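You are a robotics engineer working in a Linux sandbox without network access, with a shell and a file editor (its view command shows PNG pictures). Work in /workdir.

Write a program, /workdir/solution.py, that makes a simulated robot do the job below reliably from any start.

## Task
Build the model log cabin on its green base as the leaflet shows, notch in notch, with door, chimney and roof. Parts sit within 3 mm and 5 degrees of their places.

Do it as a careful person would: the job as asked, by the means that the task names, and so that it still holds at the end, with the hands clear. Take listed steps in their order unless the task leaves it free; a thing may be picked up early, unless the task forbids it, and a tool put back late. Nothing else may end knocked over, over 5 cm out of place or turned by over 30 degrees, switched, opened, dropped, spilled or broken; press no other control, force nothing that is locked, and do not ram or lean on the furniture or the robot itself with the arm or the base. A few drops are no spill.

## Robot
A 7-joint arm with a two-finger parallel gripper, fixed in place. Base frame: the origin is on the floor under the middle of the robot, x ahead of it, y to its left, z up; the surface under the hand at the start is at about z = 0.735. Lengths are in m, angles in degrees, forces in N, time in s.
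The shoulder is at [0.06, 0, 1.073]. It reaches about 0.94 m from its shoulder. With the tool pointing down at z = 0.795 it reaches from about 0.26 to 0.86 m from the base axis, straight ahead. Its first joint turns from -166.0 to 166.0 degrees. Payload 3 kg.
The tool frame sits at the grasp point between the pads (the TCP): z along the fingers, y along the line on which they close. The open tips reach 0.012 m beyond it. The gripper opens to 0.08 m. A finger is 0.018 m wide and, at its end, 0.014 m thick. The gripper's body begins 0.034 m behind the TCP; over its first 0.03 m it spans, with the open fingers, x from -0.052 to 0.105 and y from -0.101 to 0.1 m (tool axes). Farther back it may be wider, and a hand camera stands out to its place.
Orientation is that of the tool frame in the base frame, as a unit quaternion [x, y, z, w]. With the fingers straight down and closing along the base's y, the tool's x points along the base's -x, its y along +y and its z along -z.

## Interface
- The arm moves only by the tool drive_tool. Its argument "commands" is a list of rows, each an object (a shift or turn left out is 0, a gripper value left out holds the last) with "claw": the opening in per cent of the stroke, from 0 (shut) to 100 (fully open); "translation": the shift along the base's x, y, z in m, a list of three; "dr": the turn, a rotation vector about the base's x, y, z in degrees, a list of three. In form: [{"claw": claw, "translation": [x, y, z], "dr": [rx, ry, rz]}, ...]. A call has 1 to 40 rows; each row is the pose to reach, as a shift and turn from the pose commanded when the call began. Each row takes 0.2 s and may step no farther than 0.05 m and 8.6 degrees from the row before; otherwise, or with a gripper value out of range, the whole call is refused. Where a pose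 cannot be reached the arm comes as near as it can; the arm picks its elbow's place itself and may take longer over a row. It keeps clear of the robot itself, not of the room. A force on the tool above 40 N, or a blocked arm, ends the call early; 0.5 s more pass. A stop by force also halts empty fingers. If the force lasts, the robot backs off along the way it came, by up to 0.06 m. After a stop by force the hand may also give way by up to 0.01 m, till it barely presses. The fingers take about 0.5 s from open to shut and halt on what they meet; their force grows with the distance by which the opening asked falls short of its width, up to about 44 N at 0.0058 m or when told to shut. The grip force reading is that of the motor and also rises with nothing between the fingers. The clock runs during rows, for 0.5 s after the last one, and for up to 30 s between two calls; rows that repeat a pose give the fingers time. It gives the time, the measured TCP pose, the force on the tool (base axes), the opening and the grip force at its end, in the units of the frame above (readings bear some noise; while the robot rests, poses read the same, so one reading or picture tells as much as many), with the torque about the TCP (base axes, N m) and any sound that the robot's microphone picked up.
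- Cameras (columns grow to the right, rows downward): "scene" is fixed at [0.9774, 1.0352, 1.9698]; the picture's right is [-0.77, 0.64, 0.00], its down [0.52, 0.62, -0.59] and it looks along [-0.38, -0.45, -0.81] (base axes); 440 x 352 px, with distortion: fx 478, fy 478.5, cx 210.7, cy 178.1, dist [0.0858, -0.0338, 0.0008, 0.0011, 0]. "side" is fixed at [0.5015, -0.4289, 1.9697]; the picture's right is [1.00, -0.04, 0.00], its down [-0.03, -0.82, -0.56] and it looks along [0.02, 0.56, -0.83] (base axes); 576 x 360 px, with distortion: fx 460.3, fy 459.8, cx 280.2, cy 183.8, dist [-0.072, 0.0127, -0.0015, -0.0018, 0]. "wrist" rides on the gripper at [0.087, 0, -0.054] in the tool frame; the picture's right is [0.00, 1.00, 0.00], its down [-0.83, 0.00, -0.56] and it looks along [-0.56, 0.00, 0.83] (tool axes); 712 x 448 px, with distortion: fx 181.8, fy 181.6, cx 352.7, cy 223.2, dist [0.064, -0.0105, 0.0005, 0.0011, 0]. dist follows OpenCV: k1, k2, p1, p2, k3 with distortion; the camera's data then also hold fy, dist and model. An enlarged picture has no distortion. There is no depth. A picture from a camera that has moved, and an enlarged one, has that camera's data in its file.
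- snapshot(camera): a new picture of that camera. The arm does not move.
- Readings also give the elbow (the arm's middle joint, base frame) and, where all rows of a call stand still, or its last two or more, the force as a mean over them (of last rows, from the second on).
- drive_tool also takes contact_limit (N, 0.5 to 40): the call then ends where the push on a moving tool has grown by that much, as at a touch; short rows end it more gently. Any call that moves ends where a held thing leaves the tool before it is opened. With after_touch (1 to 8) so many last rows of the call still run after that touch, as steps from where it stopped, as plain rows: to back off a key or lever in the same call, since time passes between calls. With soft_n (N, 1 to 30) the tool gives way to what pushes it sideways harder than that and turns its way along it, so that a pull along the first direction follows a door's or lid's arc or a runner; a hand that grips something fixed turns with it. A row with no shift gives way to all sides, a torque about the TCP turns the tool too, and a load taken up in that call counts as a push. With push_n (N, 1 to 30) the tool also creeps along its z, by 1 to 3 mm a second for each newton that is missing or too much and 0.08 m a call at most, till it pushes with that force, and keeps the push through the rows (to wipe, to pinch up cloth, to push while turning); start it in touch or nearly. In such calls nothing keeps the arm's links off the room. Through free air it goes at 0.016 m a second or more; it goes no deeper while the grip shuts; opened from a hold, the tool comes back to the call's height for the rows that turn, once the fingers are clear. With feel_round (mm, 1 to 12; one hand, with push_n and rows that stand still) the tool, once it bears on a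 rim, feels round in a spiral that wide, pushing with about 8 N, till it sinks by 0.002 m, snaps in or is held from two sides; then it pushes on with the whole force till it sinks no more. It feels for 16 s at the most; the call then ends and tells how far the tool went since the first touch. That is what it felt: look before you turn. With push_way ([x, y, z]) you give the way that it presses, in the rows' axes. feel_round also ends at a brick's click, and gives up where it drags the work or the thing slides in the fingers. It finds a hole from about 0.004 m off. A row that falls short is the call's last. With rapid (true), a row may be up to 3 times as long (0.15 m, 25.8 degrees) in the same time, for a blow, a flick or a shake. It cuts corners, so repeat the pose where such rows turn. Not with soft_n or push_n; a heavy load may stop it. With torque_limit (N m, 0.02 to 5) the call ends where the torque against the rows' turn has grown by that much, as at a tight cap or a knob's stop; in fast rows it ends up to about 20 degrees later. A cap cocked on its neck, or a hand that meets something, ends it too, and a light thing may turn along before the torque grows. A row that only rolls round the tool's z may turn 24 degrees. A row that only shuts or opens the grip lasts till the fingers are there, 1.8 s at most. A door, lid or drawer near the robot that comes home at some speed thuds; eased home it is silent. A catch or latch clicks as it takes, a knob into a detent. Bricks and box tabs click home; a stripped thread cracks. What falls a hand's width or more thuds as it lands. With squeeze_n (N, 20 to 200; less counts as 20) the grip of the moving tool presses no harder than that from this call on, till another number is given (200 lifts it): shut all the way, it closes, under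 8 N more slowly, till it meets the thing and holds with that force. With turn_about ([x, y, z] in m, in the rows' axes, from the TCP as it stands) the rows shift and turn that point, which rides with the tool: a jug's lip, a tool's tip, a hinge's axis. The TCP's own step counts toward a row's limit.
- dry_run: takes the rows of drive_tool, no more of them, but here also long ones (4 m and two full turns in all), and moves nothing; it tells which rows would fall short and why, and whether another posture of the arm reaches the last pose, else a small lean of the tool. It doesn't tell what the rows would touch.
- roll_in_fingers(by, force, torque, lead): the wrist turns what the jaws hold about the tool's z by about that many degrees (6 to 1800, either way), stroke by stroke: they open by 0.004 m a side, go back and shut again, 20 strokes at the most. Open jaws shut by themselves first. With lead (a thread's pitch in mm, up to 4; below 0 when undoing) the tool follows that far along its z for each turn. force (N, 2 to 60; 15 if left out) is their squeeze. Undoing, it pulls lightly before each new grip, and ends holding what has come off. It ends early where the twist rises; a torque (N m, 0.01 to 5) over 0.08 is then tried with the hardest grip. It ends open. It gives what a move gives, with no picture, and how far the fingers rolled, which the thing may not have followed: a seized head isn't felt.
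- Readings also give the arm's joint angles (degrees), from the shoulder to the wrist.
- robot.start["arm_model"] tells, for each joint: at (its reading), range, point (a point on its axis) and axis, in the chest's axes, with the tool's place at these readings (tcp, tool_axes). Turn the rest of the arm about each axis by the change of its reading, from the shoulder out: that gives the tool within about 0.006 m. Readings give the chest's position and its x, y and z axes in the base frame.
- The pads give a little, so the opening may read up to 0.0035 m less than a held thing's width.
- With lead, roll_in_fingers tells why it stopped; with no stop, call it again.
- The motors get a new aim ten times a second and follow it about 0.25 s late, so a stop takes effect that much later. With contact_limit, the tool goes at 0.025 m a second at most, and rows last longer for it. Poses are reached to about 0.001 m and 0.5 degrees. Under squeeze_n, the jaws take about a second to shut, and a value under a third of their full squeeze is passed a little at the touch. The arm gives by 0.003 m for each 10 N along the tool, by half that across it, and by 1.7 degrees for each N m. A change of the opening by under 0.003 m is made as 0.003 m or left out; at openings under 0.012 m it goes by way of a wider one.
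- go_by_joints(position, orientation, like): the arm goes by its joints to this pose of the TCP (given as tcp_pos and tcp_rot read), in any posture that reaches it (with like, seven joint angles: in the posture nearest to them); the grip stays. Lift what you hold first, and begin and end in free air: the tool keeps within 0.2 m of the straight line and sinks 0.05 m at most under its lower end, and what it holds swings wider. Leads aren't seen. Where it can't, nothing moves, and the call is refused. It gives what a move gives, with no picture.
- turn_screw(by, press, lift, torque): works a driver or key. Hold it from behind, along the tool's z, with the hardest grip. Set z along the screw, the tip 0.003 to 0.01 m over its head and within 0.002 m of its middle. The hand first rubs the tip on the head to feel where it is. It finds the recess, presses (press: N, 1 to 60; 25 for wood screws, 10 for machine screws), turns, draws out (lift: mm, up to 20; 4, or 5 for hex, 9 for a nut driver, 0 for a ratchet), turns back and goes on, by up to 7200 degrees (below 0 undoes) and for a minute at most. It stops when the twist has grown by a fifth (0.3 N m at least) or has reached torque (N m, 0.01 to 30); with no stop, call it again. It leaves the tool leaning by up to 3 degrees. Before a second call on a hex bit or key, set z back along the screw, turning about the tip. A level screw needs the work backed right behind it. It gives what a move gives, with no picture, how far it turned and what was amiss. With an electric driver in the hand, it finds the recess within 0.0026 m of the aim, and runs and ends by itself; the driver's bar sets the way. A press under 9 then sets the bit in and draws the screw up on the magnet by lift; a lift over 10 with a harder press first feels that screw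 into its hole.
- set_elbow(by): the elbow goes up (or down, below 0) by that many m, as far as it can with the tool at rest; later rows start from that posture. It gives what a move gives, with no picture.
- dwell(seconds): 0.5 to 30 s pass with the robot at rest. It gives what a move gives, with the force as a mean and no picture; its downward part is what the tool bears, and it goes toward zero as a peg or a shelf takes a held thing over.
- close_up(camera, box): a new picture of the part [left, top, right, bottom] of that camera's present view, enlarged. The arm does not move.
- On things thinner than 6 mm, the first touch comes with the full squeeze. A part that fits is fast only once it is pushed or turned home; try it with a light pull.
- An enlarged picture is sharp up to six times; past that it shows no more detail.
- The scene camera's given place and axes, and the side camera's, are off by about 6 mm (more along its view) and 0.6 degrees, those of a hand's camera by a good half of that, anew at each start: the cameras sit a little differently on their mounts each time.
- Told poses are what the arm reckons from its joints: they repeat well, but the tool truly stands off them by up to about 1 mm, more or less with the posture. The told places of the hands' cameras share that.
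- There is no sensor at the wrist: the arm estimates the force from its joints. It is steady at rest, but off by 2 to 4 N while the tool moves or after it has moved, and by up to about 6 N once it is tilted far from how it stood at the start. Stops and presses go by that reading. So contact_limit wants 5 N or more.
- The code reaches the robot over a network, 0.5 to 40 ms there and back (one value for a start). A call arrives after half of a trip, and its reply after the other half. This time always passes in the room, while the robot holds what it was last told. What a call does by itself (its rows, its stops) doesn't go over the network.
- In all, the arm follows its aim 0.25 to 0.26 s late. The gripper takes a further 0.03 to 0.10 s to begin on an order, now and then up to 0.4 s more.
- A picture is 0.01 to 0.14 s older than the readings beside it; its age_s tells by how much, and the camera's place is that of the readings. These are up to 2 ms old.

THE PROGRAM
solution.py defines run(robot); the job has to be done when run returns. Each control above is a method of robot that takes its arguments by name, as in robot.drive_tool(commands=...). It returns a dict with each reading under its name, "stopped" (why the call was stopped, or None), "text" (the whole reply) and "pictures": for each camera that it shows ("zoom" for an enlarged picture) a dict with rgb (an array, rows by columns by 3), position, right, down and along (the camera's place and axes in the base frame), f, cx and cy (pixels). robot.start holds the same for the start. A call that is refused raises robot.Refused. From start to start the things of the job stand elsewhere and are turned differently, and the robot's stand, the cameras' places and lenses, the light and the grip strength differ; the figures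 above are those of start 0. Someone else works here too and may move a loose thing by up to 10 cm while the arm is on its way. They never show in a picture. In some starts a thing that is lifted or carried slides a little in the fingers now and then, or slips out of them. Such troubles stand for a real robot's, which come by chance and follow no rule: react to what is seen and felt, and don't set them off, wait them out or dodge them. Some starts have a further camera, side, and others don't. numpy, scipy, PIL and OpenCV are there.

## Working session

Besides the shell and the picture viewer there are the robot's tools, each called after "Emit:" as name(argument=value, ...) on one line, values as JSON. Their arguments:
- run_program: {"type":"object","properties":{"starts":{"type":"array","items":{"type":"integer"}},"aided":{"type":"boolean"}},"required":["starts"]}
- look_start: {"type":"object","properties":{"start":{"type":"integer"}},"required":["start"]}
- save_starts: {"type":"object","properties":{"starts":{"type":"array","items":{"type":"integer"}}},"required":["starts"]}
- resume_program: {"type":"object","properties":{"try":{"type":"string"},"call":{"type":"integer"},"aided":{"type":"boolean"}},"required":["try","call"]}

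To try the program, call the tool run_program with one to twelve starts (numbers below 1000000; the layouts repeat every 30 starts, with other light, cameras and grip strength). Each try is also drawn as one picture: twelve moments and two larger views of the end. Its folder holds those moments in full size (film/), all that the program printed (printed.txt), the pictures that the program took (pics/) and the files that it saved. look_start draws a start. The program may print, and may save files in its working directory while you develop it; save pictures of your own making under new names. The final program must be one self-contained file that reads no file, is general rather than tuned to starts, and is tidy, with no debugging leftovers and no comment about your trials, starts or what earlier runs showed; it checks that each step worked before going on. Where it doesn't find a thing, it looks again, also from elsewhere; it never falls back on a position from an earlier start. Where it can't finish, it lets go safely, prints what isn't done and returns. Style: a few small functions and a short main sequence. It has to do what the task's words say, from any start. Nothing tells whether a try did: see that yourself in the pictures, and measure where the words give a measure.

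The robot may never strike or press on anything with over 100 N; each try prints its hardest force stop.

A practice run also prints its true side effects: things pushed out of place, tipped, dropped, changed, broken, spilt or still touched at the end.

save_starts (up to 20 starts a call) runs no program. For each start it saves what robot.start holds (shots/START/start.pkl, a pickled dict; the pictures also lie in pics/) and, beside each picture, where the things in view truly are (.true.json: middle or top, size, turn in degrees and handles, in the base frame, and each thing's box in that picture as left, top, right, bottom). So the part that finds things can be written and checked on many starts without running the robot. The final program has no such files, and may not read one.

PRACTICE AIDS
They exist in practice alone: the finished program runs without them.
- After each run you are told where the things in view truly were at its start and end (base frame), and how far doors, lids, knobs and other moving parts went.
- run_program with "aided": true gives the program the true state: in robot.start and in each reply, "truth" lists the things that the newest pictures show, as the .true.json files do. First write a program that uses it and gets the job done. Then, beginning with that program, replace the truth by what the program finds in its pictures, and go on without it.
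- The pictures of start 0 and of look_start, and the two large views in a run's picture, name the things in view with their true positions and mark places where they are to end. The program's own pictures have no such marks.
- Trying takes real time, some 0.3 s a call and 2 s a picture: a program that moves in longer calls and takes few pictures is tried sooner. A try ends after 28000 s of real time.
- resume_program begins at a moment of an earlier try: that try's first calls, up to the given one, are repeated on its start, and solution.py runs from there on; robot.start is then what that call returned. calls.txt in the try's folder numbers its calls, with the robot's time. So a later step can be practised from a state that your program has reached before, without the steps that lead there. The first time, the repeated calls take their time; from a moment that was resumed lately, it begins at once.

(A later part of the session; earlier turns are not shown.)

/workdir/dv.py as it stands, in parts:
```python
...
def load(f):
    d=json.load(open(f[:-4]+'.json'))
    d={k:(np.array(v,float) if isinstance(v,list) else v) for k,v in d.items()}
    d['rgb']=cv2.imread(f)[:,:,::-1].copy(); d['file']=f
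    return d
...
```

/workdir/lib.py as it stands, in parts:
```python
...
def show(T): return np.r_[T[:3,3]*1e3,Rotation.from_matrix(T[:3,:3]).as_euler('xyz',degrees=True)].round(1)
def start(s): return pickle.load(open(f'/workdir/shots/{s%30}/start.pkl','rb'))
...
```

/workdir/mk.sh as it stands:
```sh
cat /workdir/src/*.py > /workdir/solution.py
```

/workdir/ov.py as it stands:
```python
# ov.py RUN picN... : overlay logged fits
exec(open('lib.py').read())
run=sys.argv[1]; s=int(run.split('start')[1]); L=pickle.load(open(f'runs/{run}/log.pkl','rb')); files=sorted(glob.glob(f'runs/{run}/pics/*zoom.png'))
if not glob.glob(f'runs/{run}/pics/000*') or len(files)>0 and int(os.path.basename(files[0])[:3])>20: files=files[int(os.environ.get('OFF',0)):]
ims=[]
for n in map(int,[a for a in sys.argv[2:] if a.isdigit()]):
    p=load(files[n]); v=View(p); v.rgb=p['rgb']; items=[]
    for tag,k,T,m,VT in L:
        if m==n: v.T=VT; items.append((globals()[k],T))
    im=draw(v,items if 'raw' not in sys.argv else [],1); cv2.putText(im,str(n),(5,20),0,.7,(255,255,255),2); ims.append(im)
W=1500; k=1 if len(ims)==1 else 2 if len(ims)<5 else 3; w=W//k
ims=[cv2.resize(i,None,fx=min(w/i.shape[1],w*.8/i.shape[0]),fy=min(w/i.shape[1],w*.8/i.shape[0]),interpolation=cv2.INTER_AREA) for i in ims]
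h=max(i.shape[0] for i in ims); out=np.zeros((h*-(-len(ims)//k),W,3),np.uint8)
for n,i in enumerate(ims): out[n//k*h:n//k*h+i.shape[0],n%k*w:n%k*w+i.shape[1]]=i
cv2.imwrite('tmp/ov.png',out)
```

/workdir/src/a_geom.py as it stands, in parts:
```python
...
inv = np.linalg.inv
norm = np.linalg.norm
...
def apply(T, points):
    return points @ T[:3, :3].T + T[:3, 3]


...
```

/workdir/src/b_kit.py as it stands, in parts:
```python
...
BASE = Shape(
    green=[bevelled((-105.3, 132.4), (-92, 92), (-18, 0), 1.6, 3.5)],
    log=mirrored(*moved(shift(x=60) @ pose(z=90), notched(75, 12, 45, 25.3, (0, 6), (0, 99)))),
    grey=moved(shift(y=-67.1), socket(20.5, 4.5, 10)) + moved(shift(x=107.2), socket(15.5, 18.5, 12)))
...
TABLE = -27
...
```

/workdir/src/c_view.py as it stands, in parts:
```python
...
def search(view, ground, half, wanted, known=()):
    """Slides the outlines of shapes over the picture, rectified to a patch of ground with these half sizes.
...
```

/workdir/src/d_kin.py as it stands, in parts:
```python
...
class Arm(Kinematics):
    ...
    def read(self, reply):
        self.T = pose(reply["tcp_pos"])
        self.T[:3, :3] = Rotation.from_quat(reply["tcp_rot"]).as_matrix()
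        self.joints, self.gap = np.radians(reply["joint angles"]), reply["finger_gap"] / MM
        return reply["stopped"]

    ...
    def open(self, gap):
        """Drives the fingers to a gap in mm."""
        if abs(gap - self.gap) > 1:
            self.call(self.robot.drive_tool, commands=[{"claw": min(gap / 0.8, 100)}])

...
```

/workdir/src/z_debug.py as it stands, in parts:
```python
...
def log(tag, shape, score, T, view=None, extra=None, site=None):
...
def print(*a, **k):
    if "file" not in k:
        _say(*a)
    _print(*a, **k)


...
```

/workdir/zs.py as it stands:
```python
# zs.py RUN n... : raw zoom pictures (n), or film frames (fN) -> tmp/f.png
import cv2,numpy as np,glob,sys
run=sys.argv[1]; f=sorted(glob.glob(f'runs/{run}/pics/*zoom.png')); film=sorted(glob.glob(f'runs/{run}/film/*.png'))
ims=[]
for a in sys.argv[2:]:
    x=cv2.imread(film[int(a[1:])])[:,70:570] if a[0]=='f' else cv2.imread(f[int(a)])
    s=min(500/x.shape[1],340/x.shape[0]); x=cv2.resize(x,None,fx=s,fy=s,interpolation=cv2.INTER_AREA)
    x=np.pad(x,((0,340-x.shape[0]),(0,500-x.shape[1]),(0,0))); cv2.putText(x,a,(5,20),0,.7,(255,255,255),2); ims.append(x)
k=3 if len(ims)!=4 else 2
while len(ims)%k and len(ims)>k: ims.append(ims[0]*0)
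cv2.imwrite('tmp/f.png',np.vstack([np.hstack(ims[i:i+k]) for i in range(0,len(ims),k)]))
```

View /workdir/tmp/f.png

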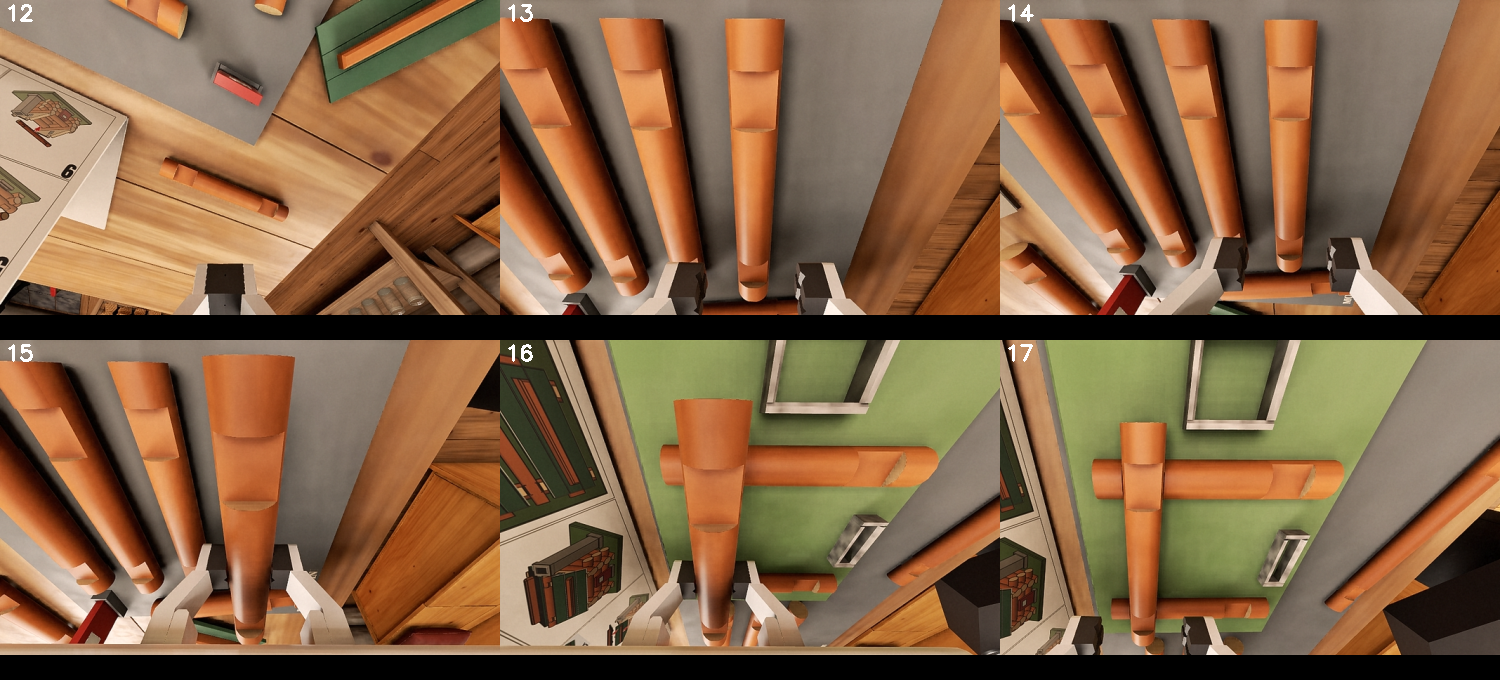

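```bash
cd /workdir && sed -i "s#f=sorted(glob.glob(f'runs/{run}/pics/\*zoom.png'))#f=sorted(glob.glob(f'runs/{run}/pics/*zoom.png'),key=lambda p:(len(p),p))#" zs.py && sed -i "s#zoom.png'))#zoom.png'),key=lambda p:(len(p),p))#g" lib.py ov.py && python zs.py 040_start44 4 f0 f1 f2 21 22; grep -E "^c(2[4-9]|3[0-9]) " runs/040_start44/moves.txt | sed 's/\[[^]]*\] \[[^]]*\]//' | cut -c1-100
```

```text
c25 drive 44.6  [0.5422, 0.3458, 0.9338] [-0.2, -0.7, -0.7] 0.0
c26 go_by 45.4  [0.5317, 0.3581, 0.934] [1.2, -1.9, -1.5] 0.0
c27 drive 47.1  [0.5305, 0.3581, 0.8032] [1.4, -1.1, 0.7] 0.0
c28 drive 51.0  [0.5307, 0.3581, 0.7752] [-0.2, 0.4, 0.8] 0.0
c29 drive 52.1  [0.5307, 0.3578, 0.8351] [0.3, -0.2, -0.2] 0.0
c30 drive 53.7  [0.5311, 0.3579, 0.9331] [-0.2, 0.2, -0.2] 0.0
c31 go_by 54.5  [0.5408, 0.3487, 0.9327] [-2.2, -0.4, 0.3] 0.0
c33 go_by 86.8  [0.4862, 0.5582, 0.9396] [0.3, -0.6, -0.8] 0.0
c34 go_by 88.5  [0.3321, 0.725, 0.9331] [1.0, -0.6, -1.1] 0.0
c36 drive 97.2  [0.3322, 0.7255, 0.9331] [-0.7, -1.1, -0.8] 0.039
c37 go_by 99.2  [0.3275, 0.608, 0.9511] [0.1, 0.6, 0.2] 0.039
c38 go_by 101.1  [0.2837, 0.4331, 0.9332] [2.0, 0.9, -1.7] 0.039
c39 drive 102.6  [0.2827, 0.4331, 0.8205] [0.9, -1.1, 0.5] 0.039
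```

View /workdir/tmp/f.png

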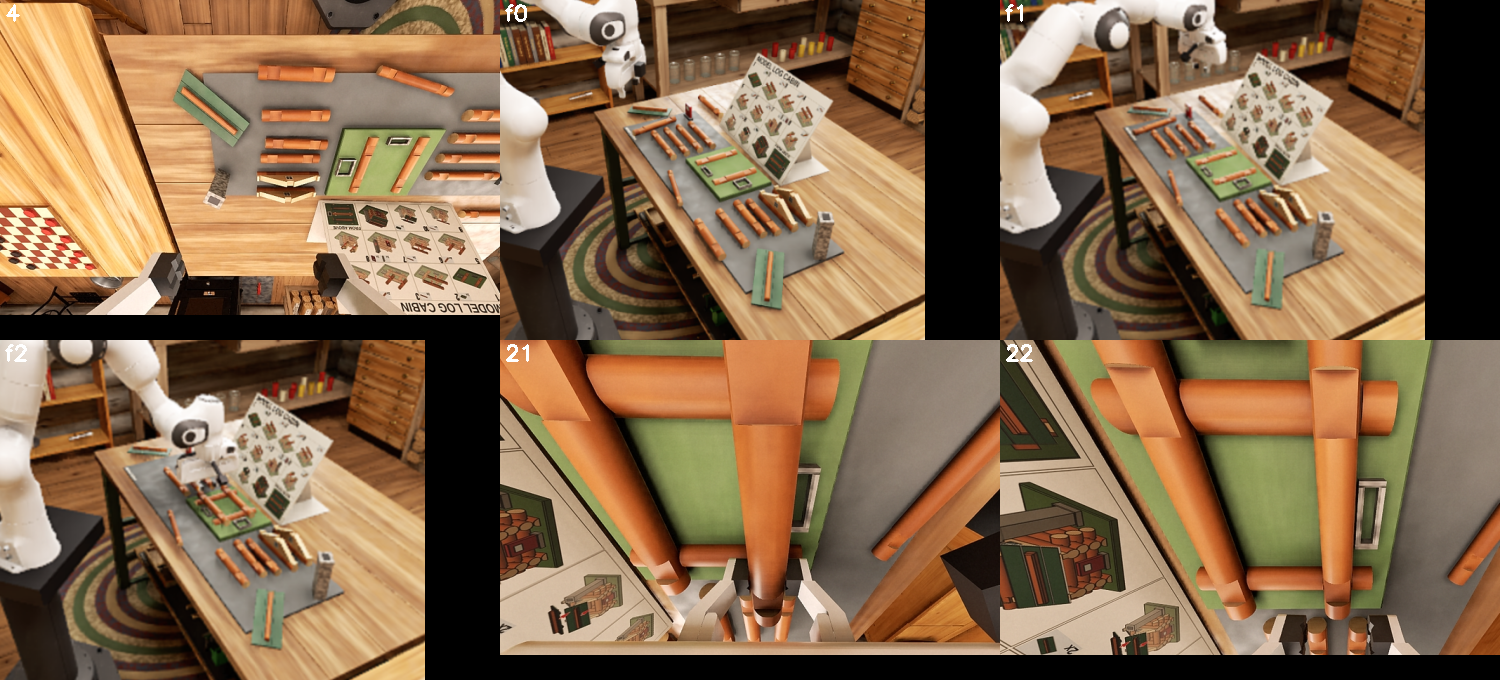

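```bash
cd /workdir && cat > solution.py <<'E'
import numpy as np
def where(robot, tag):
    r = robot.snapshot(camera="scene")
    print(tag, r["t"] if "t" in r else "", [np.round(t["centre"], 4).tolist() for t in r["truth"] if "short" in t["name"]][:2])
def run(robot):
    where(robot, "start")
    for _ in range(2):
        robot.dwell(seconds=30); where(robot, "wait")
    r = robot.drive_tool(commands=[{"translation": [0, 0, -0.002 * (k + 1)]} for k in range(27)], contact_limit=6)
    print(r["tcp_pos"], r["contact_force"])
    where(robot, "touch")
    robot.drive_tool(commands=[{"translation": [0, 0, 0.03]}, {"translation": [0, 0, 0.06]}])
    for _ in range(3):
        robot.dwell(seconds=2); where(robot, "after")
    robot.dwell(seconds=30); where(robot, "after")
E
sed -n 27,30p runs/040_start44/calls.txt | cut -c1-100
```

```text
27 47.1 s drive_tool
28 51.0 s drive_tool
29 52.1 s drive_tool
30 53.7 s drive_tool
```

Emit:
resume_program(try="040_start44", call=27, aided=true)

```text
start 44: the program ran to its end; ended at 151 s after 16 calls; force stops 0; side effects: none; picture: runs/041_start44/film.png
truly, at the start (base frame, m): model cabin base middle [0.541, 0.348, 0.759], turned -45.0 degrees; long toy log middle [0.206, 0.547, 0.756], turned 55.0 degrees; long toy log middle [0.285, 0.433, 0.756], turned -45.0 degrees; short toy log middle [0.578, 0.033, 0.756], turned 133.0 degrees; short toy log middle [0.624, 0.094, 0.756], turned -45.0 degrees; long toy log middle [0.32, 0.469, 0.756], turned -45.0 degrees; long toy log middle [0.356, 0.504, 0.756], turned -45.0 degrees; short toy log middle [0.661, 0.146, 0.756], turned -46.0 degrees; short toy log middle [0.695, 0.165, 0.756], turned -45.0 degrees; long toy log middle [0.391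, 0.54, 0.756], turned -45.0 degrees; long toy log middle [0.352, 0.779, 0.747], turned 135.0 degrees; toy gable middle [0.73, 0.2, 0.775], turned -45.0 degrees; toy roof panel middle [0.133, 0.67, 0.748], turned -173.0 degrees; toy gable middle [0.766, 0.235, 0.775], turned -45.0 degrees; toy roof panel middle [0.753, -0.045, 0.752], turned 97.0 degrees; toy ridge pole middle [0.409, 0.221, 0.752], turned -58.0 degrees
truly, at the end (base frame, m): model cabin base middle [0.541, 0.348, 0.759], turned -45.0 degrees; long toy log middle [0.206, 0.547, 0.756], turned 55.0 degrees; long toy log middle [0.285, 0.433, 0.756], turned -45.0 degrees; short toy log middle [0.578, 0.033, 0.756], turned 133.0 degrees; short toy log middle [0.624, 0.094, 0.756], turned -45.0 degrees; long toy log middle [0.32, 0.469, 0.756], turned -45.0 degrees; long toy log middle [0.356, 0.504, 0.756], turned -45.0 degrees; short toy log middle [0.661, 0.146, 0.756], turned -47.0 degrees; short toy log middle [0.695, 0.165, 0.756], turned -45.0 degrees; long toy log middle [0.391, 0.54, 0.756], turned -45.0 degrees; long toy log middle [0.352, 0.779, 0.747], turned 135.0 degrees; toy gable middle [0.73, 0.2, 0.775], turned -45.0 degrees; toy roof panel middle [0.133, 0.67, 0.748], turned -173.0 degrees; toy gable middle [0.766, 0.235, 0.775], turned -45.0 degrees; toy roof panel middle [0.753, -0.045, 0.752], turned 97.0 degrees; toy ridge pole middle [0.409, 0.221, 0.752], turned -58.0 degrees
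start  [[0.578, 0.033, 0.756], [0.624, 0.094, 0.756]]
wait  [[0.578, 0.033, 0.756], [0.624, 0.094, 0.756]]
wait  [[0.578, 0.033, 0.756], [0.624, 0.094, 0.756]]
[0.5304, 0.3581, 0.7753] [0.6, -0.6, 0.9]
touch  [[0.578, 0.033, 0.756], [0.624, 0.094, 0.756]]
after  [[0.578, 0.033, 0.756], [0.624, 0.094, 0.756]]
after  [[0.578, 0.033, 0.756], [0.624, 0.094, 0.756]]
after  [[0.578, 0.033, 0.756], [0.624, 0.094, 0.756]]
after  [[0.578, 0.033, 0.756], [0.624, 0.094, 0.756]]
```

```bash
cd /workdir && cat > solution.py <<'E'
import numpy as np
def where(robot, tag):
    r = robot.snapshot(camera="scene")
    print(tag, [np.round(t["centre"], 4).tolist() for t in r["truth"] if "short" in t["name"]][:2])
def run(robot):
    where(robot, "start")
    for s in (1, 2, 5, 10, 30):
        robot.dwell(seconds=s); where(robot, "wait")
E
sed -n 28,36p runs/040_start44/calls.txt | cut -c1-100; python zs.py 040_start44 8 9 10 11
```

```text
28 51.0 s drive_tool
29 52.1 s drive_tool
30 53.7 s drive_tool
31 54.5 s go_by_joints
32 54.5 s close_up
33 86.8 s go_by_joints
34 88.5 s go_by_joints
35 88.5 s close_up
36 97.2 s drive_tool
```

Emit:
resume_program(try="040_start44", call=29, aided=true)

```text
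start 44: the program ran to its end; ended at 103 s after 11 calls; force stops 0; side effects: cabin short0 on the floor; picture: runs/042_start44/film.png
truly, at the start (base frame, m): model cabin base middle [0.541, 0.348, 0.759], turned -45.0 degrees; long toy log middle [0.206, 0.547, 0.756], turned 55.0 degrees; long toy log middle [0.285, 0.433, 0.756], turned -45.0 degrees; short toy log middle [0.578, 0.033, 0.756], turned 133.0 degrees; short toy log middle [0.624, 0.094, 0.756], turned -45.0 degrees; long toy log middle [0.32, 0.469, 0.756], turned -45.0 degrees; long toy log middle [0.356, 0.504, 0.756], turned -45.0 degrees; short toy log middle [0.661, 0.146, 0.756], turned -46.0 degrees; short toy log middle [0.695, 0.165, 0.756], turned -45.0 degrees; long toy log middle [0.391, 0.54, 0.756], turned -45.0 degrees; long toy log middle [0.352, 0.779, 0.747], turned 135.0 degrees; toy gable middle [0.73, 0.2, 0.775], turned -45.0 degrees; toy roof panel middle [0.133, 0.67, 0.748], turned -173.0 degrees; toy gable middle [0.766, 0.235, 0.775], turned -45.0 degrees; toy roof panel middle [0.753, -0.045, 0.752], turned 97.0 degrees; toy ridge pole middle [0.409, 0.221, 0.752], turned -58.0 degrees
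truly, at the end (base frame, m): model cabin base middle [0.541, 0.348, 0.759], turned -45.0 degrees; long toy log middle [0.206, 0.547, 0.756], turned 55.0 degrees; long toy log middle [0.285, 0.433, 0.756], turned -45.0 degrees; short toy log middle [0.491, -0.088, 0.012], turned 136.0 degrees; short toy log middle [0.624, 0.094, 0.756], turned -45.0 degrees; long toy log middle [0.32, 0.469, 0.756], turned -45.0 degrees; long toy log middle [0.356, 0.504, 0.756], turned -45.0 degrees; short toy log middle [0.661, 0.146, 0.756], turned -47.0 degrees; short toy log middle [0.695, 0.165, 0.756], turned -45.0 degrees; long toy log middle [0.391, 0.54, 0.756], turned -45.0 degrees; long toy log middle [0.352, 0.779, 0.747], turned 135.0 degrees; toy gable middle [0.73, 0.2, 0.776], turned -45.0 degrees; toy roof panel middle [0.133, 0.67, 0.748], turned -173.0 degrees; toy gable middle [0.766, 0.235, 0.776], turned -45.0 degrees; toy roof panel middle [0.753, -0.045, 0.752], turned 97.0 degrees; toy ridge pole middle [0.409, 0.221, 0.752], turned -58.0 degrees
start [[0.491, -0.088, 0.012], [0.624, 0.094, 0.756]]
wait [[0.491, -0.088, 0.012], [0.624, 0.094, 0.756]]
wait [[0.491, -0.088, 0.012], [0.624, 0.094, 0.756]]
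wait [[0.491, -0.088, 0.012], [0.624, 0.094, 0.756]]
wait [[0.491, -0.088, 0.012], [0.624, 0.094, 0.756]]
wait [[0.491, -0.088, 0.012], [0.624, 0.094, 0.756]]
```

```bash
cd /workdir
cat > solution.py <<'E'
import numpy as np
GAP = 20.5
def where(robot):
    return np.array([t["centre"] for t in robot.snapshot(camera="scene")["truth"] if "toy log" in t["name"]])
def run(robot):
    tcp = np.array(robot.start["tcp_pos"])
    r = robot.drive_tool(commands=[{"claw": GAP / 0.8}])
    print("grip", r["finger_gap"], r["grasp_force"])
    r = robot.drive_tool(commands=[{"translation": [0, 0, 0.0133 * k]} for k in (1, 2, 3, 3)])
    print("lift", r["stopped"], r["finger_gap"], r["grasp_force"], r["tcp_pos"])
    for k in range(3):
        a = where(robot); i = np.linalg.norm(a - tcp, axis=1).argmin()
        print(np.round((a[i] - tcp) * 1e3), a[:, 2].min())
        robot.dwell(seconds=1 + 2 * k)
E
```

```text
(no output)
```

Emit:
resume_program(try="040_start43", call=83, aided=true)

```text
start 43: the program ran to its end; ended at 168 s after 8 calls; force stops 0; side effects: none; picture: runs/043_start43/film.png
truly, at the start (base frame, m): model cabin base middle [0.47, 0.489, 0.759], turned -45.0 degrees; long toy log middle [0.179, 0.54, 0.756], turned -45.0 degrees; long toy log middle [0.214, 0.575, 0.756], turned -45.0 degrees; short toy log middle [0.518, 0.2, 0.756], turned -45.0 degrees; short toy log middle [0.554, 0.236, 0.756], turned -45.0 degrees; long toy log middle [0.249, 0.61, 0.756], turned -45.0 degrees; long toy log middle [0.285, 0.646, 0.756], turned -45.0 degrees; short toy log middle [0.589, 0.271, 0.756], turned -45.0 degrees; short toy log middle [0.624, 0.306, 0.756], turned -45.0 degrees; long toy log middle [0.32, 0.681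, 0.756], turned -45.0 degrees; long toy log middle [0.356, 0.716, 0.756], turned -45.0 degrees; toy gable middle [0.66, 0.342, 0.775], turned -45.0 degrees; toy roof panel middle [0.035, 0.708, 0.752], turned 95.0 degrees; toy gable middle [0.695, 0.377, 0.775], turned -45.0 degrees; toy roof panel middle [0.654, 0.063, 0.752], turned 120.0 degrees; toy ridge pole middle [0.356, 0.377, 0.752], turned -45.0 degrees
truly, at the end (base frame, m): model cabin base middle [0.47, 0.489, 0.759], turned -45.0 degrees; long toy log middle [0.492, 0.531, 0.774], turned -45.0 degrees; long toy log middle [0.428, 0.467, 0.774], turned -46.0 degrees; short toy log middle [0.536, 0.218, 0.756], turned -45.0 degrees; short toy log middle [0.554, 0.236, 0.756], turned -45.0 degrees; long toy log middle [0.249, 0.61, 0.756], turned -45.0 degrees; long toy log middle [0.285, 0.646, 0.756], turned -45.0 degrees; short toy log middle [0.589, 0.271, 0.756], turned -45.0 degrees; short toy log middle [0.624, 0.306, 0.756], turned -45.0 degrees; long toy log middle [0.32, 0.681, 0.756], turned -45.0 degrees; long toy log middle [0.356, 0.716, 0.756], turned -45.0 degrees; toy gable middle [0.66, 0.342, 0.775], turned -45.0 degrees; toy roof panel middle [0.035, 0.708, 0.752], turned 95.0 degrees; toy gable middle [0.695, 0.377, 0.775], turned -45.0 degrees; toy roof panel middle [0.654, 0.063, 0.752], turned 120.0 degrees; toy ridge pole middle [0.356, 0.377, 0.752], turned -45.0 degrees
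grip 0.0224 18.9
lift stopped in row 4: the held thing left the tool; the commanded pose is now the measured one 0.0198 0.1 [0.5178, 0.2003, 0.8006]
[19. 19. -5.] 0.756
[18. 18. -5.] 0.756
[18. 18. -5.] 0.756
```

```bash
cd /workdir && cat > t45.py <<'E'
exec(open('lib.py').read())
import re
for run in sys.argv[1:]:
    L=open(f'runs/{run}/log.txt').read().splitlines(); SN=pickle.load(open(f'runs/{run}/snaps.pkl','rb')); B=SN[0]['base']
    M={int(l.split()[0][1:]):l for l in open(f'runs/{run}/moves.txt')}
    nums=lambda l:np.array(re.search(r'\[([^\]]*)\]',l)[1].split(),float)
    for i,l in enumerate(L):
        if 'log slipped' in l or 'pole slipped' in l:
            c=int(l.split()[0][1:]); kind='long' if 'long' in l else 'short' if 'short' in l else 'ridge'
            tcp=np.array(eval(re.findall(r'\[[^\]]*\]',M[c])[2])); at=apply(inv(B),tcp)*1e3
            took=[nums(x) for x in L[:i] if f'sight {kind}' in x][-1]
            before=[show(inv(B)@T) for sc,k,T in [s for s in SN if s['calls']<=c][-1]['loose'] if k==kind.upper()]
            later=[nums(x) for x in L[i:] if f'sight {kind}' in x]
            new=[p for p in later if all(norm((p-q)[:2])>3 for q in before)]
            print(run,c,kind,'took',took[:2],'hand',at.round(0),'then',[p[[0,1,3,5]].round(0).tolist() for p in new[:3]])
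E
python t45.py $(cd runs; ls -d 039_* 040_*)
```

```text
039_start17 54 long took [-228.  -169.7] hand [-0. 44. 41.] then []
039_start17 222 short took [234.1 -21.5] hand [214. -26. 101.] then [[232.0, -6.0, -61.0, 10.0], [232.0, -6.0, -61.0, 10.0], [-61.0, 0.0, -15.0, -90.0]]
039_start22 163 short took [251.7 -70.2] hand [251. -71.  41.] then [[251.0, -45.0, 75.0, 0.0], [252.0, -45.0, 75.0, 0.0]]
039_start3 169 short took [253.5 -71.2] hand [162. -25.  81.] then [[192.0, -43.0, 30.0, 153.0], [191.0, -41.0, 31.0, 153.0]]
039_start6 279 short took [252.4 -69.8] hand [319. -70.  96.] then [[232.0, -69.0, 1.0, -0.0], [252.0, -42.0, -70.0, -0.0], [252.0, -42.0, -72.0, -0.0]]
040_start37 51 long took [-228.2 -119.6] hand [-127.  -24.   41.] then [[-140.0, -35.0, -31.0, 6.0], [-140.0, -34.0, -30.0, 6.0], [-228.0, -16.0, 1.0, 2.0]]
040_start37 213 long took [-227.6   30.7] hand [-228.   31.   38.] then [[-228.0, -10.0, 13.0, -0.0], [-228.0, -10.0, 13.0, -0.0]]
040_start43 85 short took [ 251.9 -170.5] hand [ 252. -170.   38.] then [[255.0, -6.0, -12.0, -8.0], [-9.0, 44.0, -3.0, -1.0], [7.0, -42.0, 6.0, -172.0]]
040_start51 58 long took [-228.1  -70. ] hand [-124.    1.   42.] then [[-120.0, 2.0, 0.0, -1.0]]
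```

```bash
cd /workdir && grep -n " take \|load" runs/040_start41/log.txt | sed 's/  */ /g; s/\[ /[/g' | grep "take" | cut -c1-90 | head -12
```

```text
25:c42 take long log 0.32 [-227.7 -170. -2.1 -178.7 0.2 -0. ] [-0. 0. 4. 180. 0. 0.] 
36:c63 take long log 0.92 [-264.1 -119.7 -2.2 -179.1 0.3 -0. ] [-36.6 0. 4. 180. 0. 0. ] 
48:c83 take short log 0.32 [252.7 -170.3 -2. -179.3 0.1 -0. ] [-0. 0. 4. 180. 0. 0.] 
61:c104 take short log 0.31 [252.6 -120.3 -2.2 180. 0.1 -0. ] [-0. 0. 4. 180. 0. 0.] 
74:c128 take long log 0.28 [-227.5 30.3 -2.2 -179. 0.1 -0. ] [-0. 0. 4. 180. 0. 0.] 
87:c150 take long log 0.27 [-227.5 -69.6 -2. 179.2 0.2 -0. ] [-0. 0. 4. 180. 0. 0.] 
100:c172 take short log 1.04 [252.5 -71.7 1.7 -170.6 0.1 0. ] [-0. -1.4 7.9 -170. -0. 0. ]
114:c194 take short log 1.36 [184.6 -20.2 -2.4 -179.8 0.2 0.1] [-68. 0. 4. 180. 0. 0.] 
125:c217 take long log 0.31 [-227.6 -19.6 -2. 179.4 0.1 -0. ] [-0. 0. 4. 180. 0. 0.] 
137:c238 take long log 1.52 [-255.8 138.9 -4.4 179.3 12. -82.9] [-37.6 0. 3.9 180. 15. 180
148:c262 take chimney 0.28 [404.5 0.1 92.3 -180. 0.4 -44.2] [-0. 0. 109. 180. 0. 180.] 
157:c282 take door 0.39 [-379.8 48. 33.6 179.9 0.4 -90.1] [-0. 4. 52. 180. 0. 90.] 
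```

```bash
cd /workdir && cat > solution.py <<'E'
import numpy as np
Y = np.array([1, 1, 0]) / 2 ** .5
def run(robot):
    home = np.array(robot.start["tcp_pos"]); now = [home]
    def where():
        a = np.array([t["centre"] for t in robot.snapshot(camera="scene")["truth"] if "long toy log" in t["name"]])
        X = np.array([1, -1, 0]) / 2 ** .5
        return a[abs((a - home) @ X).argmin()]
    def go(p, **k):
        d = p - now[0]; n = int(np.linalg.norm(d) / .025) + 1
        now[0] = np.array(robot.drive_tool(commands=[{"translation": (d * (i + 1) / n).tolist(), **k} for i in range(n)])["tcp_pos"])
    for v in (0, 0.03, 0.06, 0.1, 0.15):
        go(now[0] + [0, 0, .04]); go(home + [0, 0, .04] - 0.12 * Y - v * 1.1 * Y)
        a = now[0]
        rows = [{"translation": (Y * v * .2 * (i + 1)).tolist(), "claw": 0 if i < 4 else 50} for i in range(9)]
        now[0] = np.array(robot.drive_tool(commands=rows)["tcp_pos"])
        p = [where()]
        for _ in range(2):
            robot.dwell(seconds=1.5); p.append(where())
        print(v, "let go near", round((a - home) @ Y * 1e3 + v * 1100), [(round((q - home) @ Y * 1e3), q[2]) for q in p])
        q = p[-1] + [0, 0, .004]
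        if (q - home) @ Y > .12: break
        go(q + [0, 0, .04]); go(q); robot.drive_tool(commands=[{"claw": 0}])
E
```

```text
(no output)
```

Emit:
resume_program(try="040_start41", call=220, aided=true)

```text
start 41: the program ran to its end; ended at 383 s after 55 calls; force stops 0; side effects: cabin long3 is still touched; picture: runs/044_start41/film.png
truly, at the start (base frame, m): model cabin base middle [0.505, 0.454, 0.759], turned -45.0 degrees; long toy log middle [0.214, 0.504, 0.756], turned -45.0 degrees; long toy log middle [0.25, 0.54, 0.756], turned -45.0 degrees; short toy log middle [0.554, 0.165, 0.756], turned -45.0 degrees; short toy log middle [0.589, 0.2, 0.756], turned -45.0 degrees; long toy log middle [0.285, 0.575, 0.756], turned -45.0 degrees; long toy log middle [0.32, 0.61, 0.756], turned -45.0 degrees; short toy log middle [0.624, 0.236, 0.756], turned -45.0 degrees; short toy log middle [0.66, 0.271, 0.756], turned -45.0 degrees; long toy log middle [0.356, 0.646, 0.756], turned -45.0 degrees; long toy log middle [0.436, 0.773, 0.751], turned 52.0 degrees; toy gable middle [0.695, 0.306, 0.775], turned -45.0 degrees; toy roof panel middle [0.108, 0.615, 0.753], turned 42.0 degrees; toy gable middle [0.73, 0.342, 0.775], turned -45.0 degrees; toy roof panel middle [0.686, 0.028, 0.752], turned -46.0 degrees; toy ridge pole middle [0.251, 0.395, 0.743], turned 129.0 degrees
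truly, at the end (base frame, m): model cabin base middle [0.505, 0.454, 0.759], turned -45.0 degrees; long toy log middle [0.527, 0.495, 0.774], turned -45.0 degrees; long toy log middle [0.464, 0.432, 0.774], turned -45.0 degrees; short toy log middle [0.538, 0.421, 0.787], turned -135.0 degrees; short toy log middle [0.453, 0.506, 0.787], turned -135.0 degrees; long toy log middle [0.464, 0.432, 0.799], turned -45.0 degrees; long toy log middle [0.269, 0.559, 0.756], turned -45.0 degrees; short toy log middle [0.539, 0.421, 0.811], turned -135.0 degrees; short toy log middle [0.454, 0.507, 0.811], turned -135.0 degrees; long toy log middle [0.528, 0.497, 0.799], turned -45.0 degrees; long toy log middle [0.436, 0.773, 0.752], turned 52.0 degrees; toy gable middle [0.695, 0.306, 0.776], turned -45.0 degrees; toy roof panel middle [0.108, 0.615, 0.753], turned 42.0 degrees; toy gable middle [0.73, 0.342, 0.776], turned -45.0 degrees; toy roof panel middle [0.686, 0.028, 0.752], turned -46.0 degrees; toy ridge pole middle [0.251, 0.395, 0.743], turned 129.0 degrees
0 let go near -119 [(-119, np.float64(0.756)), (-119, np.float64(0.756)), (-119, np.float64(0.756))]
0.03 let go near -119 [(-131, np.float64(0.756)), (-131, np.float64(0.756)), (-131, np.float64(0.756))]
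0.06 let go near -120 [(-134, np.float64(0.756)), (-134, np.float64(0.756)), (-134, np.float64(0.756))]
0.1 let go near -119 [(-128, np.float64(0.756)), (-128, np.float64(0.756)), (-128, np.float64(0.756))]
0.15 let go near -120 [(-78, np.float64(0.756)), (-73, np.float64(0.756)), (-73, np.float64(0.756))]
```

```bash
cd /workdir
cat > solution.py <<'E'
import numpy as np
GAP, LEAN = 20.5, -10
X, Y = np.array([1, -1, 0]) / 2 ** .5, np.array([1, 1, 0]) / 2 ** .5
def where(robot):
    return np.array([t["centre"] for t in robot.snapshot(camera="scene")["truth"] if "short toy log" in t["name"]])
def run(robot):
    tcp = np.array(robot.start["tcp_pos"])
    d = -Y * .008 * np.sin(np.radians(LEAN)) + [0, 0, .0039]
    robot.drive_tool(commands=[{"translation": d.tolist(), "dr": (X * LEAN * k / 3).tolist()} for k in (0, 1, 2, 3, 3)])
    r = robot.drive_tool(commands=[{"claw": GAP / 0.8}])
    print("grip", r["finger_gap"], r["grasp_force"])
    r = robot.drive_tool(commands=[{"translation": [0, 0, 0.0133 * k]} for k in (1, 2, 3, 3)])
    print("lift", r["stopped"], r["finger_gap"])
    robot.dwell(seconds=2)
    a = where(robot); print(np.round((a - tcp) @ Y * 1e3), a[:, 2])
E
```

```text
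(no output)
```

Emit:
resume_program(try="040_start43", call=83, aided=true)

```text
start 43: the program ran to its end; ended at 162 s after 5 calls; force stops 0; side effects: cabin short0 is still touched; picture: runs/045_start43/film.png
truly, at the start (base frame, m): model cabin base middle [0.47, 0.489, 0.759], turned -45.0 degrees; long toy log middle [0.179, 0.54, 0.756], turned -45.0 degrees; long toy log middle [0.214, 0.575, 0.756], turned -45.0 degrees; short toy log middle [0.518, 0.2, 0.756], turned -45.0 degrees; short toy log middle [0.554, 0.236, 0.756], turned -45.0 degrees; long toy log middle [0.249, 0.61, 0.756], turned -45.0 degrees; long toy log middle [0.285, 0.646, 0.756], turned -45.0 degrees; short toy log middle [0.589, 0.271, 0.756], turned -45.0 degrees; short toy log middle [0.624, 0.306, 0.756], turned -45.0 degrees; long toy log middle [0.32, 0.681, 0.756], turned -45.0 degrees; long toy log middle [0.356, 0.716, 0.756], turned -45.0 degrees; toy gable middle [0.66, 0.342, 0.775], turned -45.0 degrees; toy roof panel middle [0.035, 0.708, 0.752], turned 95.0 degrees; toy gable middle [0.695, 0.377, 0.775], turned -45.0 degrees; toy roof panel middle [0.654, 0.063, 0.752], turned 120.0 degrees; toy ridge pole middle [0.356, 0.377, 0.752], turned -45.0 degrees
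truly, at the end (base frame, m): model cabin base middle [0.47, 0.489, 0.759], turned -45.0 degrees; long toy log middle [0.492, 0.531, 0.774], turned -45.0 degrees; long toy log middle [0.428, 0.467, 0.774], turned -46.0 degrees; short toy log middle [0.518, 0.2, 0.795], turned -45.0 degrees; short toy log middle [0.554, 0.236, 0.756], turned -45.0 degrees; long toy log middle [0.249, 0.61, 0.756], turned -45.0 degrees; long toy log middle [0.285, 0.646, 0.756], turned -45.0 degrees; short toy log middle [0.589, 0.271, 0.756], turned -45.0 degrees; short toy log middle [0.624, 0.306, 0.756], turned -45.0 degrees; long toy log middle [0.32, 0.681, 0.756], turned -45.0 degrees; long toy log middle [0.356, 0.716, 0.756], turned -45.0 degrees; toy gable middle [0.66, 0.342, 0.775], turned -45.0 degrees; toy roof panel middle [0.035, 0.708, 0.752], turned 95.0 degrees; toy gable middle [0.695, 0.377, 0.775], turned -45.0 degrees; toy roof panel middle [0.654, 0.063, 0.752], turned 120.0 degrees; toy ridge pole middle [0.356, 0.377, 0.752], turned -45.0 degrees
grip 0.0228 19.3
lift None 0.0228
[ -0.  51. 100. 150.] [0.795 0.756 0.756 0.756]
```

```bash
cd /workdir && sh mk.sh; for r in 040_start46 040_start48; do echo == $r; grep -v "shows\|down" runs/$r/log.txt | grep -m1 -B4 -A14 "Trying" | sed 's/  */ /g; s/\[ /[/g' | cut -c1-130; done; grep "long log" runs/040_start46/log.txt | head -6 | sed 's/  */ /g'; grep "ridge" runs/040_start50/log.txt | head -3 | sed 's/  */ /g'
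```

```text
== 040_start46
c129 base 0.68 [0.4 0.2 0.2 0. 0. 0. ] [0.2 0.5 0.4 0. -0. 0.1] pic36
c135 base 0.68 [0.4 0.3 0.4 0. 0. -0. ] [-0. 0.1 0.2 0. 0. -0. ] pic37
c135 seated long log 0.77 [0.3 45.1 37.1 -0.2 0. -0.1] [-0.1 -0.2 -0.2 -0.2 0. -0.1] pic37
c140 sight long log 0.03 [-226.7 -71.8 -24.2 -8.7 10.4 0.7] pic38
c140 Trying again: the long log is not where it was
c150 sight long log 0.74 [-271.7 5.2 -5.9 34.3 -0. 102.3] pic40
c153 sight long log 0.76 [-271.6 5.2 -5.9 35.8 -0.1 102.3] pic41
c153 take long log 1.44 [-271.5 5.2 2.1 179.2 0.1 -77.7] [0. 4.6 6.6 -145. 0. -180. ] 
c158 load long log 0.65 [-272.1 4.8 33.9 34.7 0. 102.2] [0.2 0.5 -0. 1. 0.2 0.2] pic42
c163 load long log 0.64 [1.3 -45.7 62.5 -0.6 0.2 -180. ] [0. 0.4 -0.1 0.3 -0.1 -0.1] pic43
c163 base 0.59 [0.3 -0.7 -0.4 0. 0. -0.1] [-0.1 -1. -0.8 -0. 0. -0. ] pic43
c169 base 0.63 [-0.1 -0.3 -0. 0. 0. -0. ] [-0.4 0.4 0.4 0. 0. 0. ] pic44
c169 seated long log 0.67 [-0.3 -45.7 37.1 1.5 -0.1 -179.9] [0.2 0.4 0.2 1.5 -0.1 0.1] pic44
c174 sight short log 0.78 [252.3 -70.3 -6.2 1. 0.1 0. ] pic45
c177 sight short log 0.8 [252. -70.3 -6.2 -0.6 0.1 -0. ] pic46
c178 take short log 1.09 [252.1 -71.6 1.7 -170.6 0.1 -0. ] [-0. -1.4 7.9 -170. -0. 0. ] 
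c183 load short log 0.68 [252.3 -70.9 33.6 -0.6 0.1 -0. ] [-0.1 0.5 -0.5 0.1 -0. -0.1] pic48
c186 load short log 0.72 [60.6 -0.4 74.3 -0.2 -0.1 -89.8] [0.2 -0.3 0.3 -0.5 0.1 0.1] pic49
c186 base 0.58 [-0.1 -0.4 -0.1 0. 0. -0. ] [-0. -0.1 -0.1 0. -0. 0. ] pic49
== 040_start48
c318 take chimney 2.5 [253.1 -160.2 2.1 180. 29.1 -90.9] [-3.5 0. 107. 180. -60. 0. ] 
c323 load chimney 0.75 [255.1 -53. 38. 1. 89.4 -89.9] [-1. -0.4 -0. 0. -0.1 0.1] pic83
c335 load chimney 0.77 [107.3 0.9 23.6 0.3 -0.3 -0. ] [-1.6 0.2 0.1 0.1 0.4 0.3] pic84
c335 base 0.17 [-1.4 -0.2 -0.3 -0. 0. 0.2] [-1.3 -0.6 -0.4 0. 0. 0.2] pic84
c335 Trying again: the cabin does not show where it stood
c342 load chimney 0.77 [108.1 0.1 24.5 0.1 -0.2 -0.3] [-0. 0. 0.2 0.1 0.2 0.1] pic85
c342 base 0.17 [-1.1 -0.2 -0.2 -0. 0. 0.1] [-1. -0.5 -0.3 0. 0. 0.1] pic85
c342 Trying again: the cabin does not show where it stood
c381 sight chimney 0.72 [254.6 -51.9 -3.2 -5.7 88.9 -96.5] pic94
c381 take chimney 0.57 [253.1 -156.8 2.8 179.9 -1.1 -90.8] [-4. 0. 105. 180. -90. 0.] 
c386 load chimney 0.74 [254.5 -51.9 37.9 0.6 89.2 -90.4] [-0.2 -0.1 -0.4 -0.1 -0.2 0.2] pic95
c389 load chimney 0.72 [233.2 -52.4 22.9 15.9 89.9 -73.9] [-0.1 0. 0. 0. -0.1 0. ] pic96
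c395 seated chimney 0.7 [233.5 -52.2 -2.8 -11. 88.7 -100.7] [1.8 -0.3 -0. -0.3 -1.3 -0.2] pic97
c400 sight chimney 0.81 [233.6 -52.7 -2.9 -4.5 89. -94.2] pic98
c400 take chimney 2.81 [234.2 -159.6 2.4 179.9 29.1 -89.7] [-3.5 0. 107. 180. -60. 0. ] 
c405 load chimney 0.76 [233.8 -52.2 38.2 19.5 89.8 -70.2] [-0.6 -0.2 0.1 0.1 -0.7 0. ] pic99
c417 load chimney 0.77 [106.7 0.7 23.8 0.6 -0.4 -0.2] [-1.6 0. 0.1 0.1 0.4 0.4] pic100
c417 base 0.19 [-1. -0.3 -0.1 -0. 0. 0.1] [-0.9 -0.6 -0.2 0. 0. 0.1] pic100
c417 Trying again: the cabin does not show where it stood
c35 long log 0.62 [-286.8 -225.8 -12.5 5.4 -2.2 171.7]
c35 long log 0.54 [-228.5 -119.8 -6. 2.4 -0.1 -0.1]
c35 long log 0.53 [-228.2 -69.5 -5.8 6.9 -0.1 -0.1]
c35 long log 0.62 [-228. -20. -5.8 2.7 0.3 0.1]
c35 long log 0.75 [-227.8 30. -6.2 0.6 -0.1 -0. ]
c35 long log 0.71 [-227.9 79.8 -5.7 1.7 -0.9 -0.3]
c45 ridge pole 0.64 [ -31.7 -166.8 -9.8 1.7 -0.1 175.6]
c344 Trying again: no ridge pole can be gripped
c351 Trying again: no ridge pole can be gripped
```

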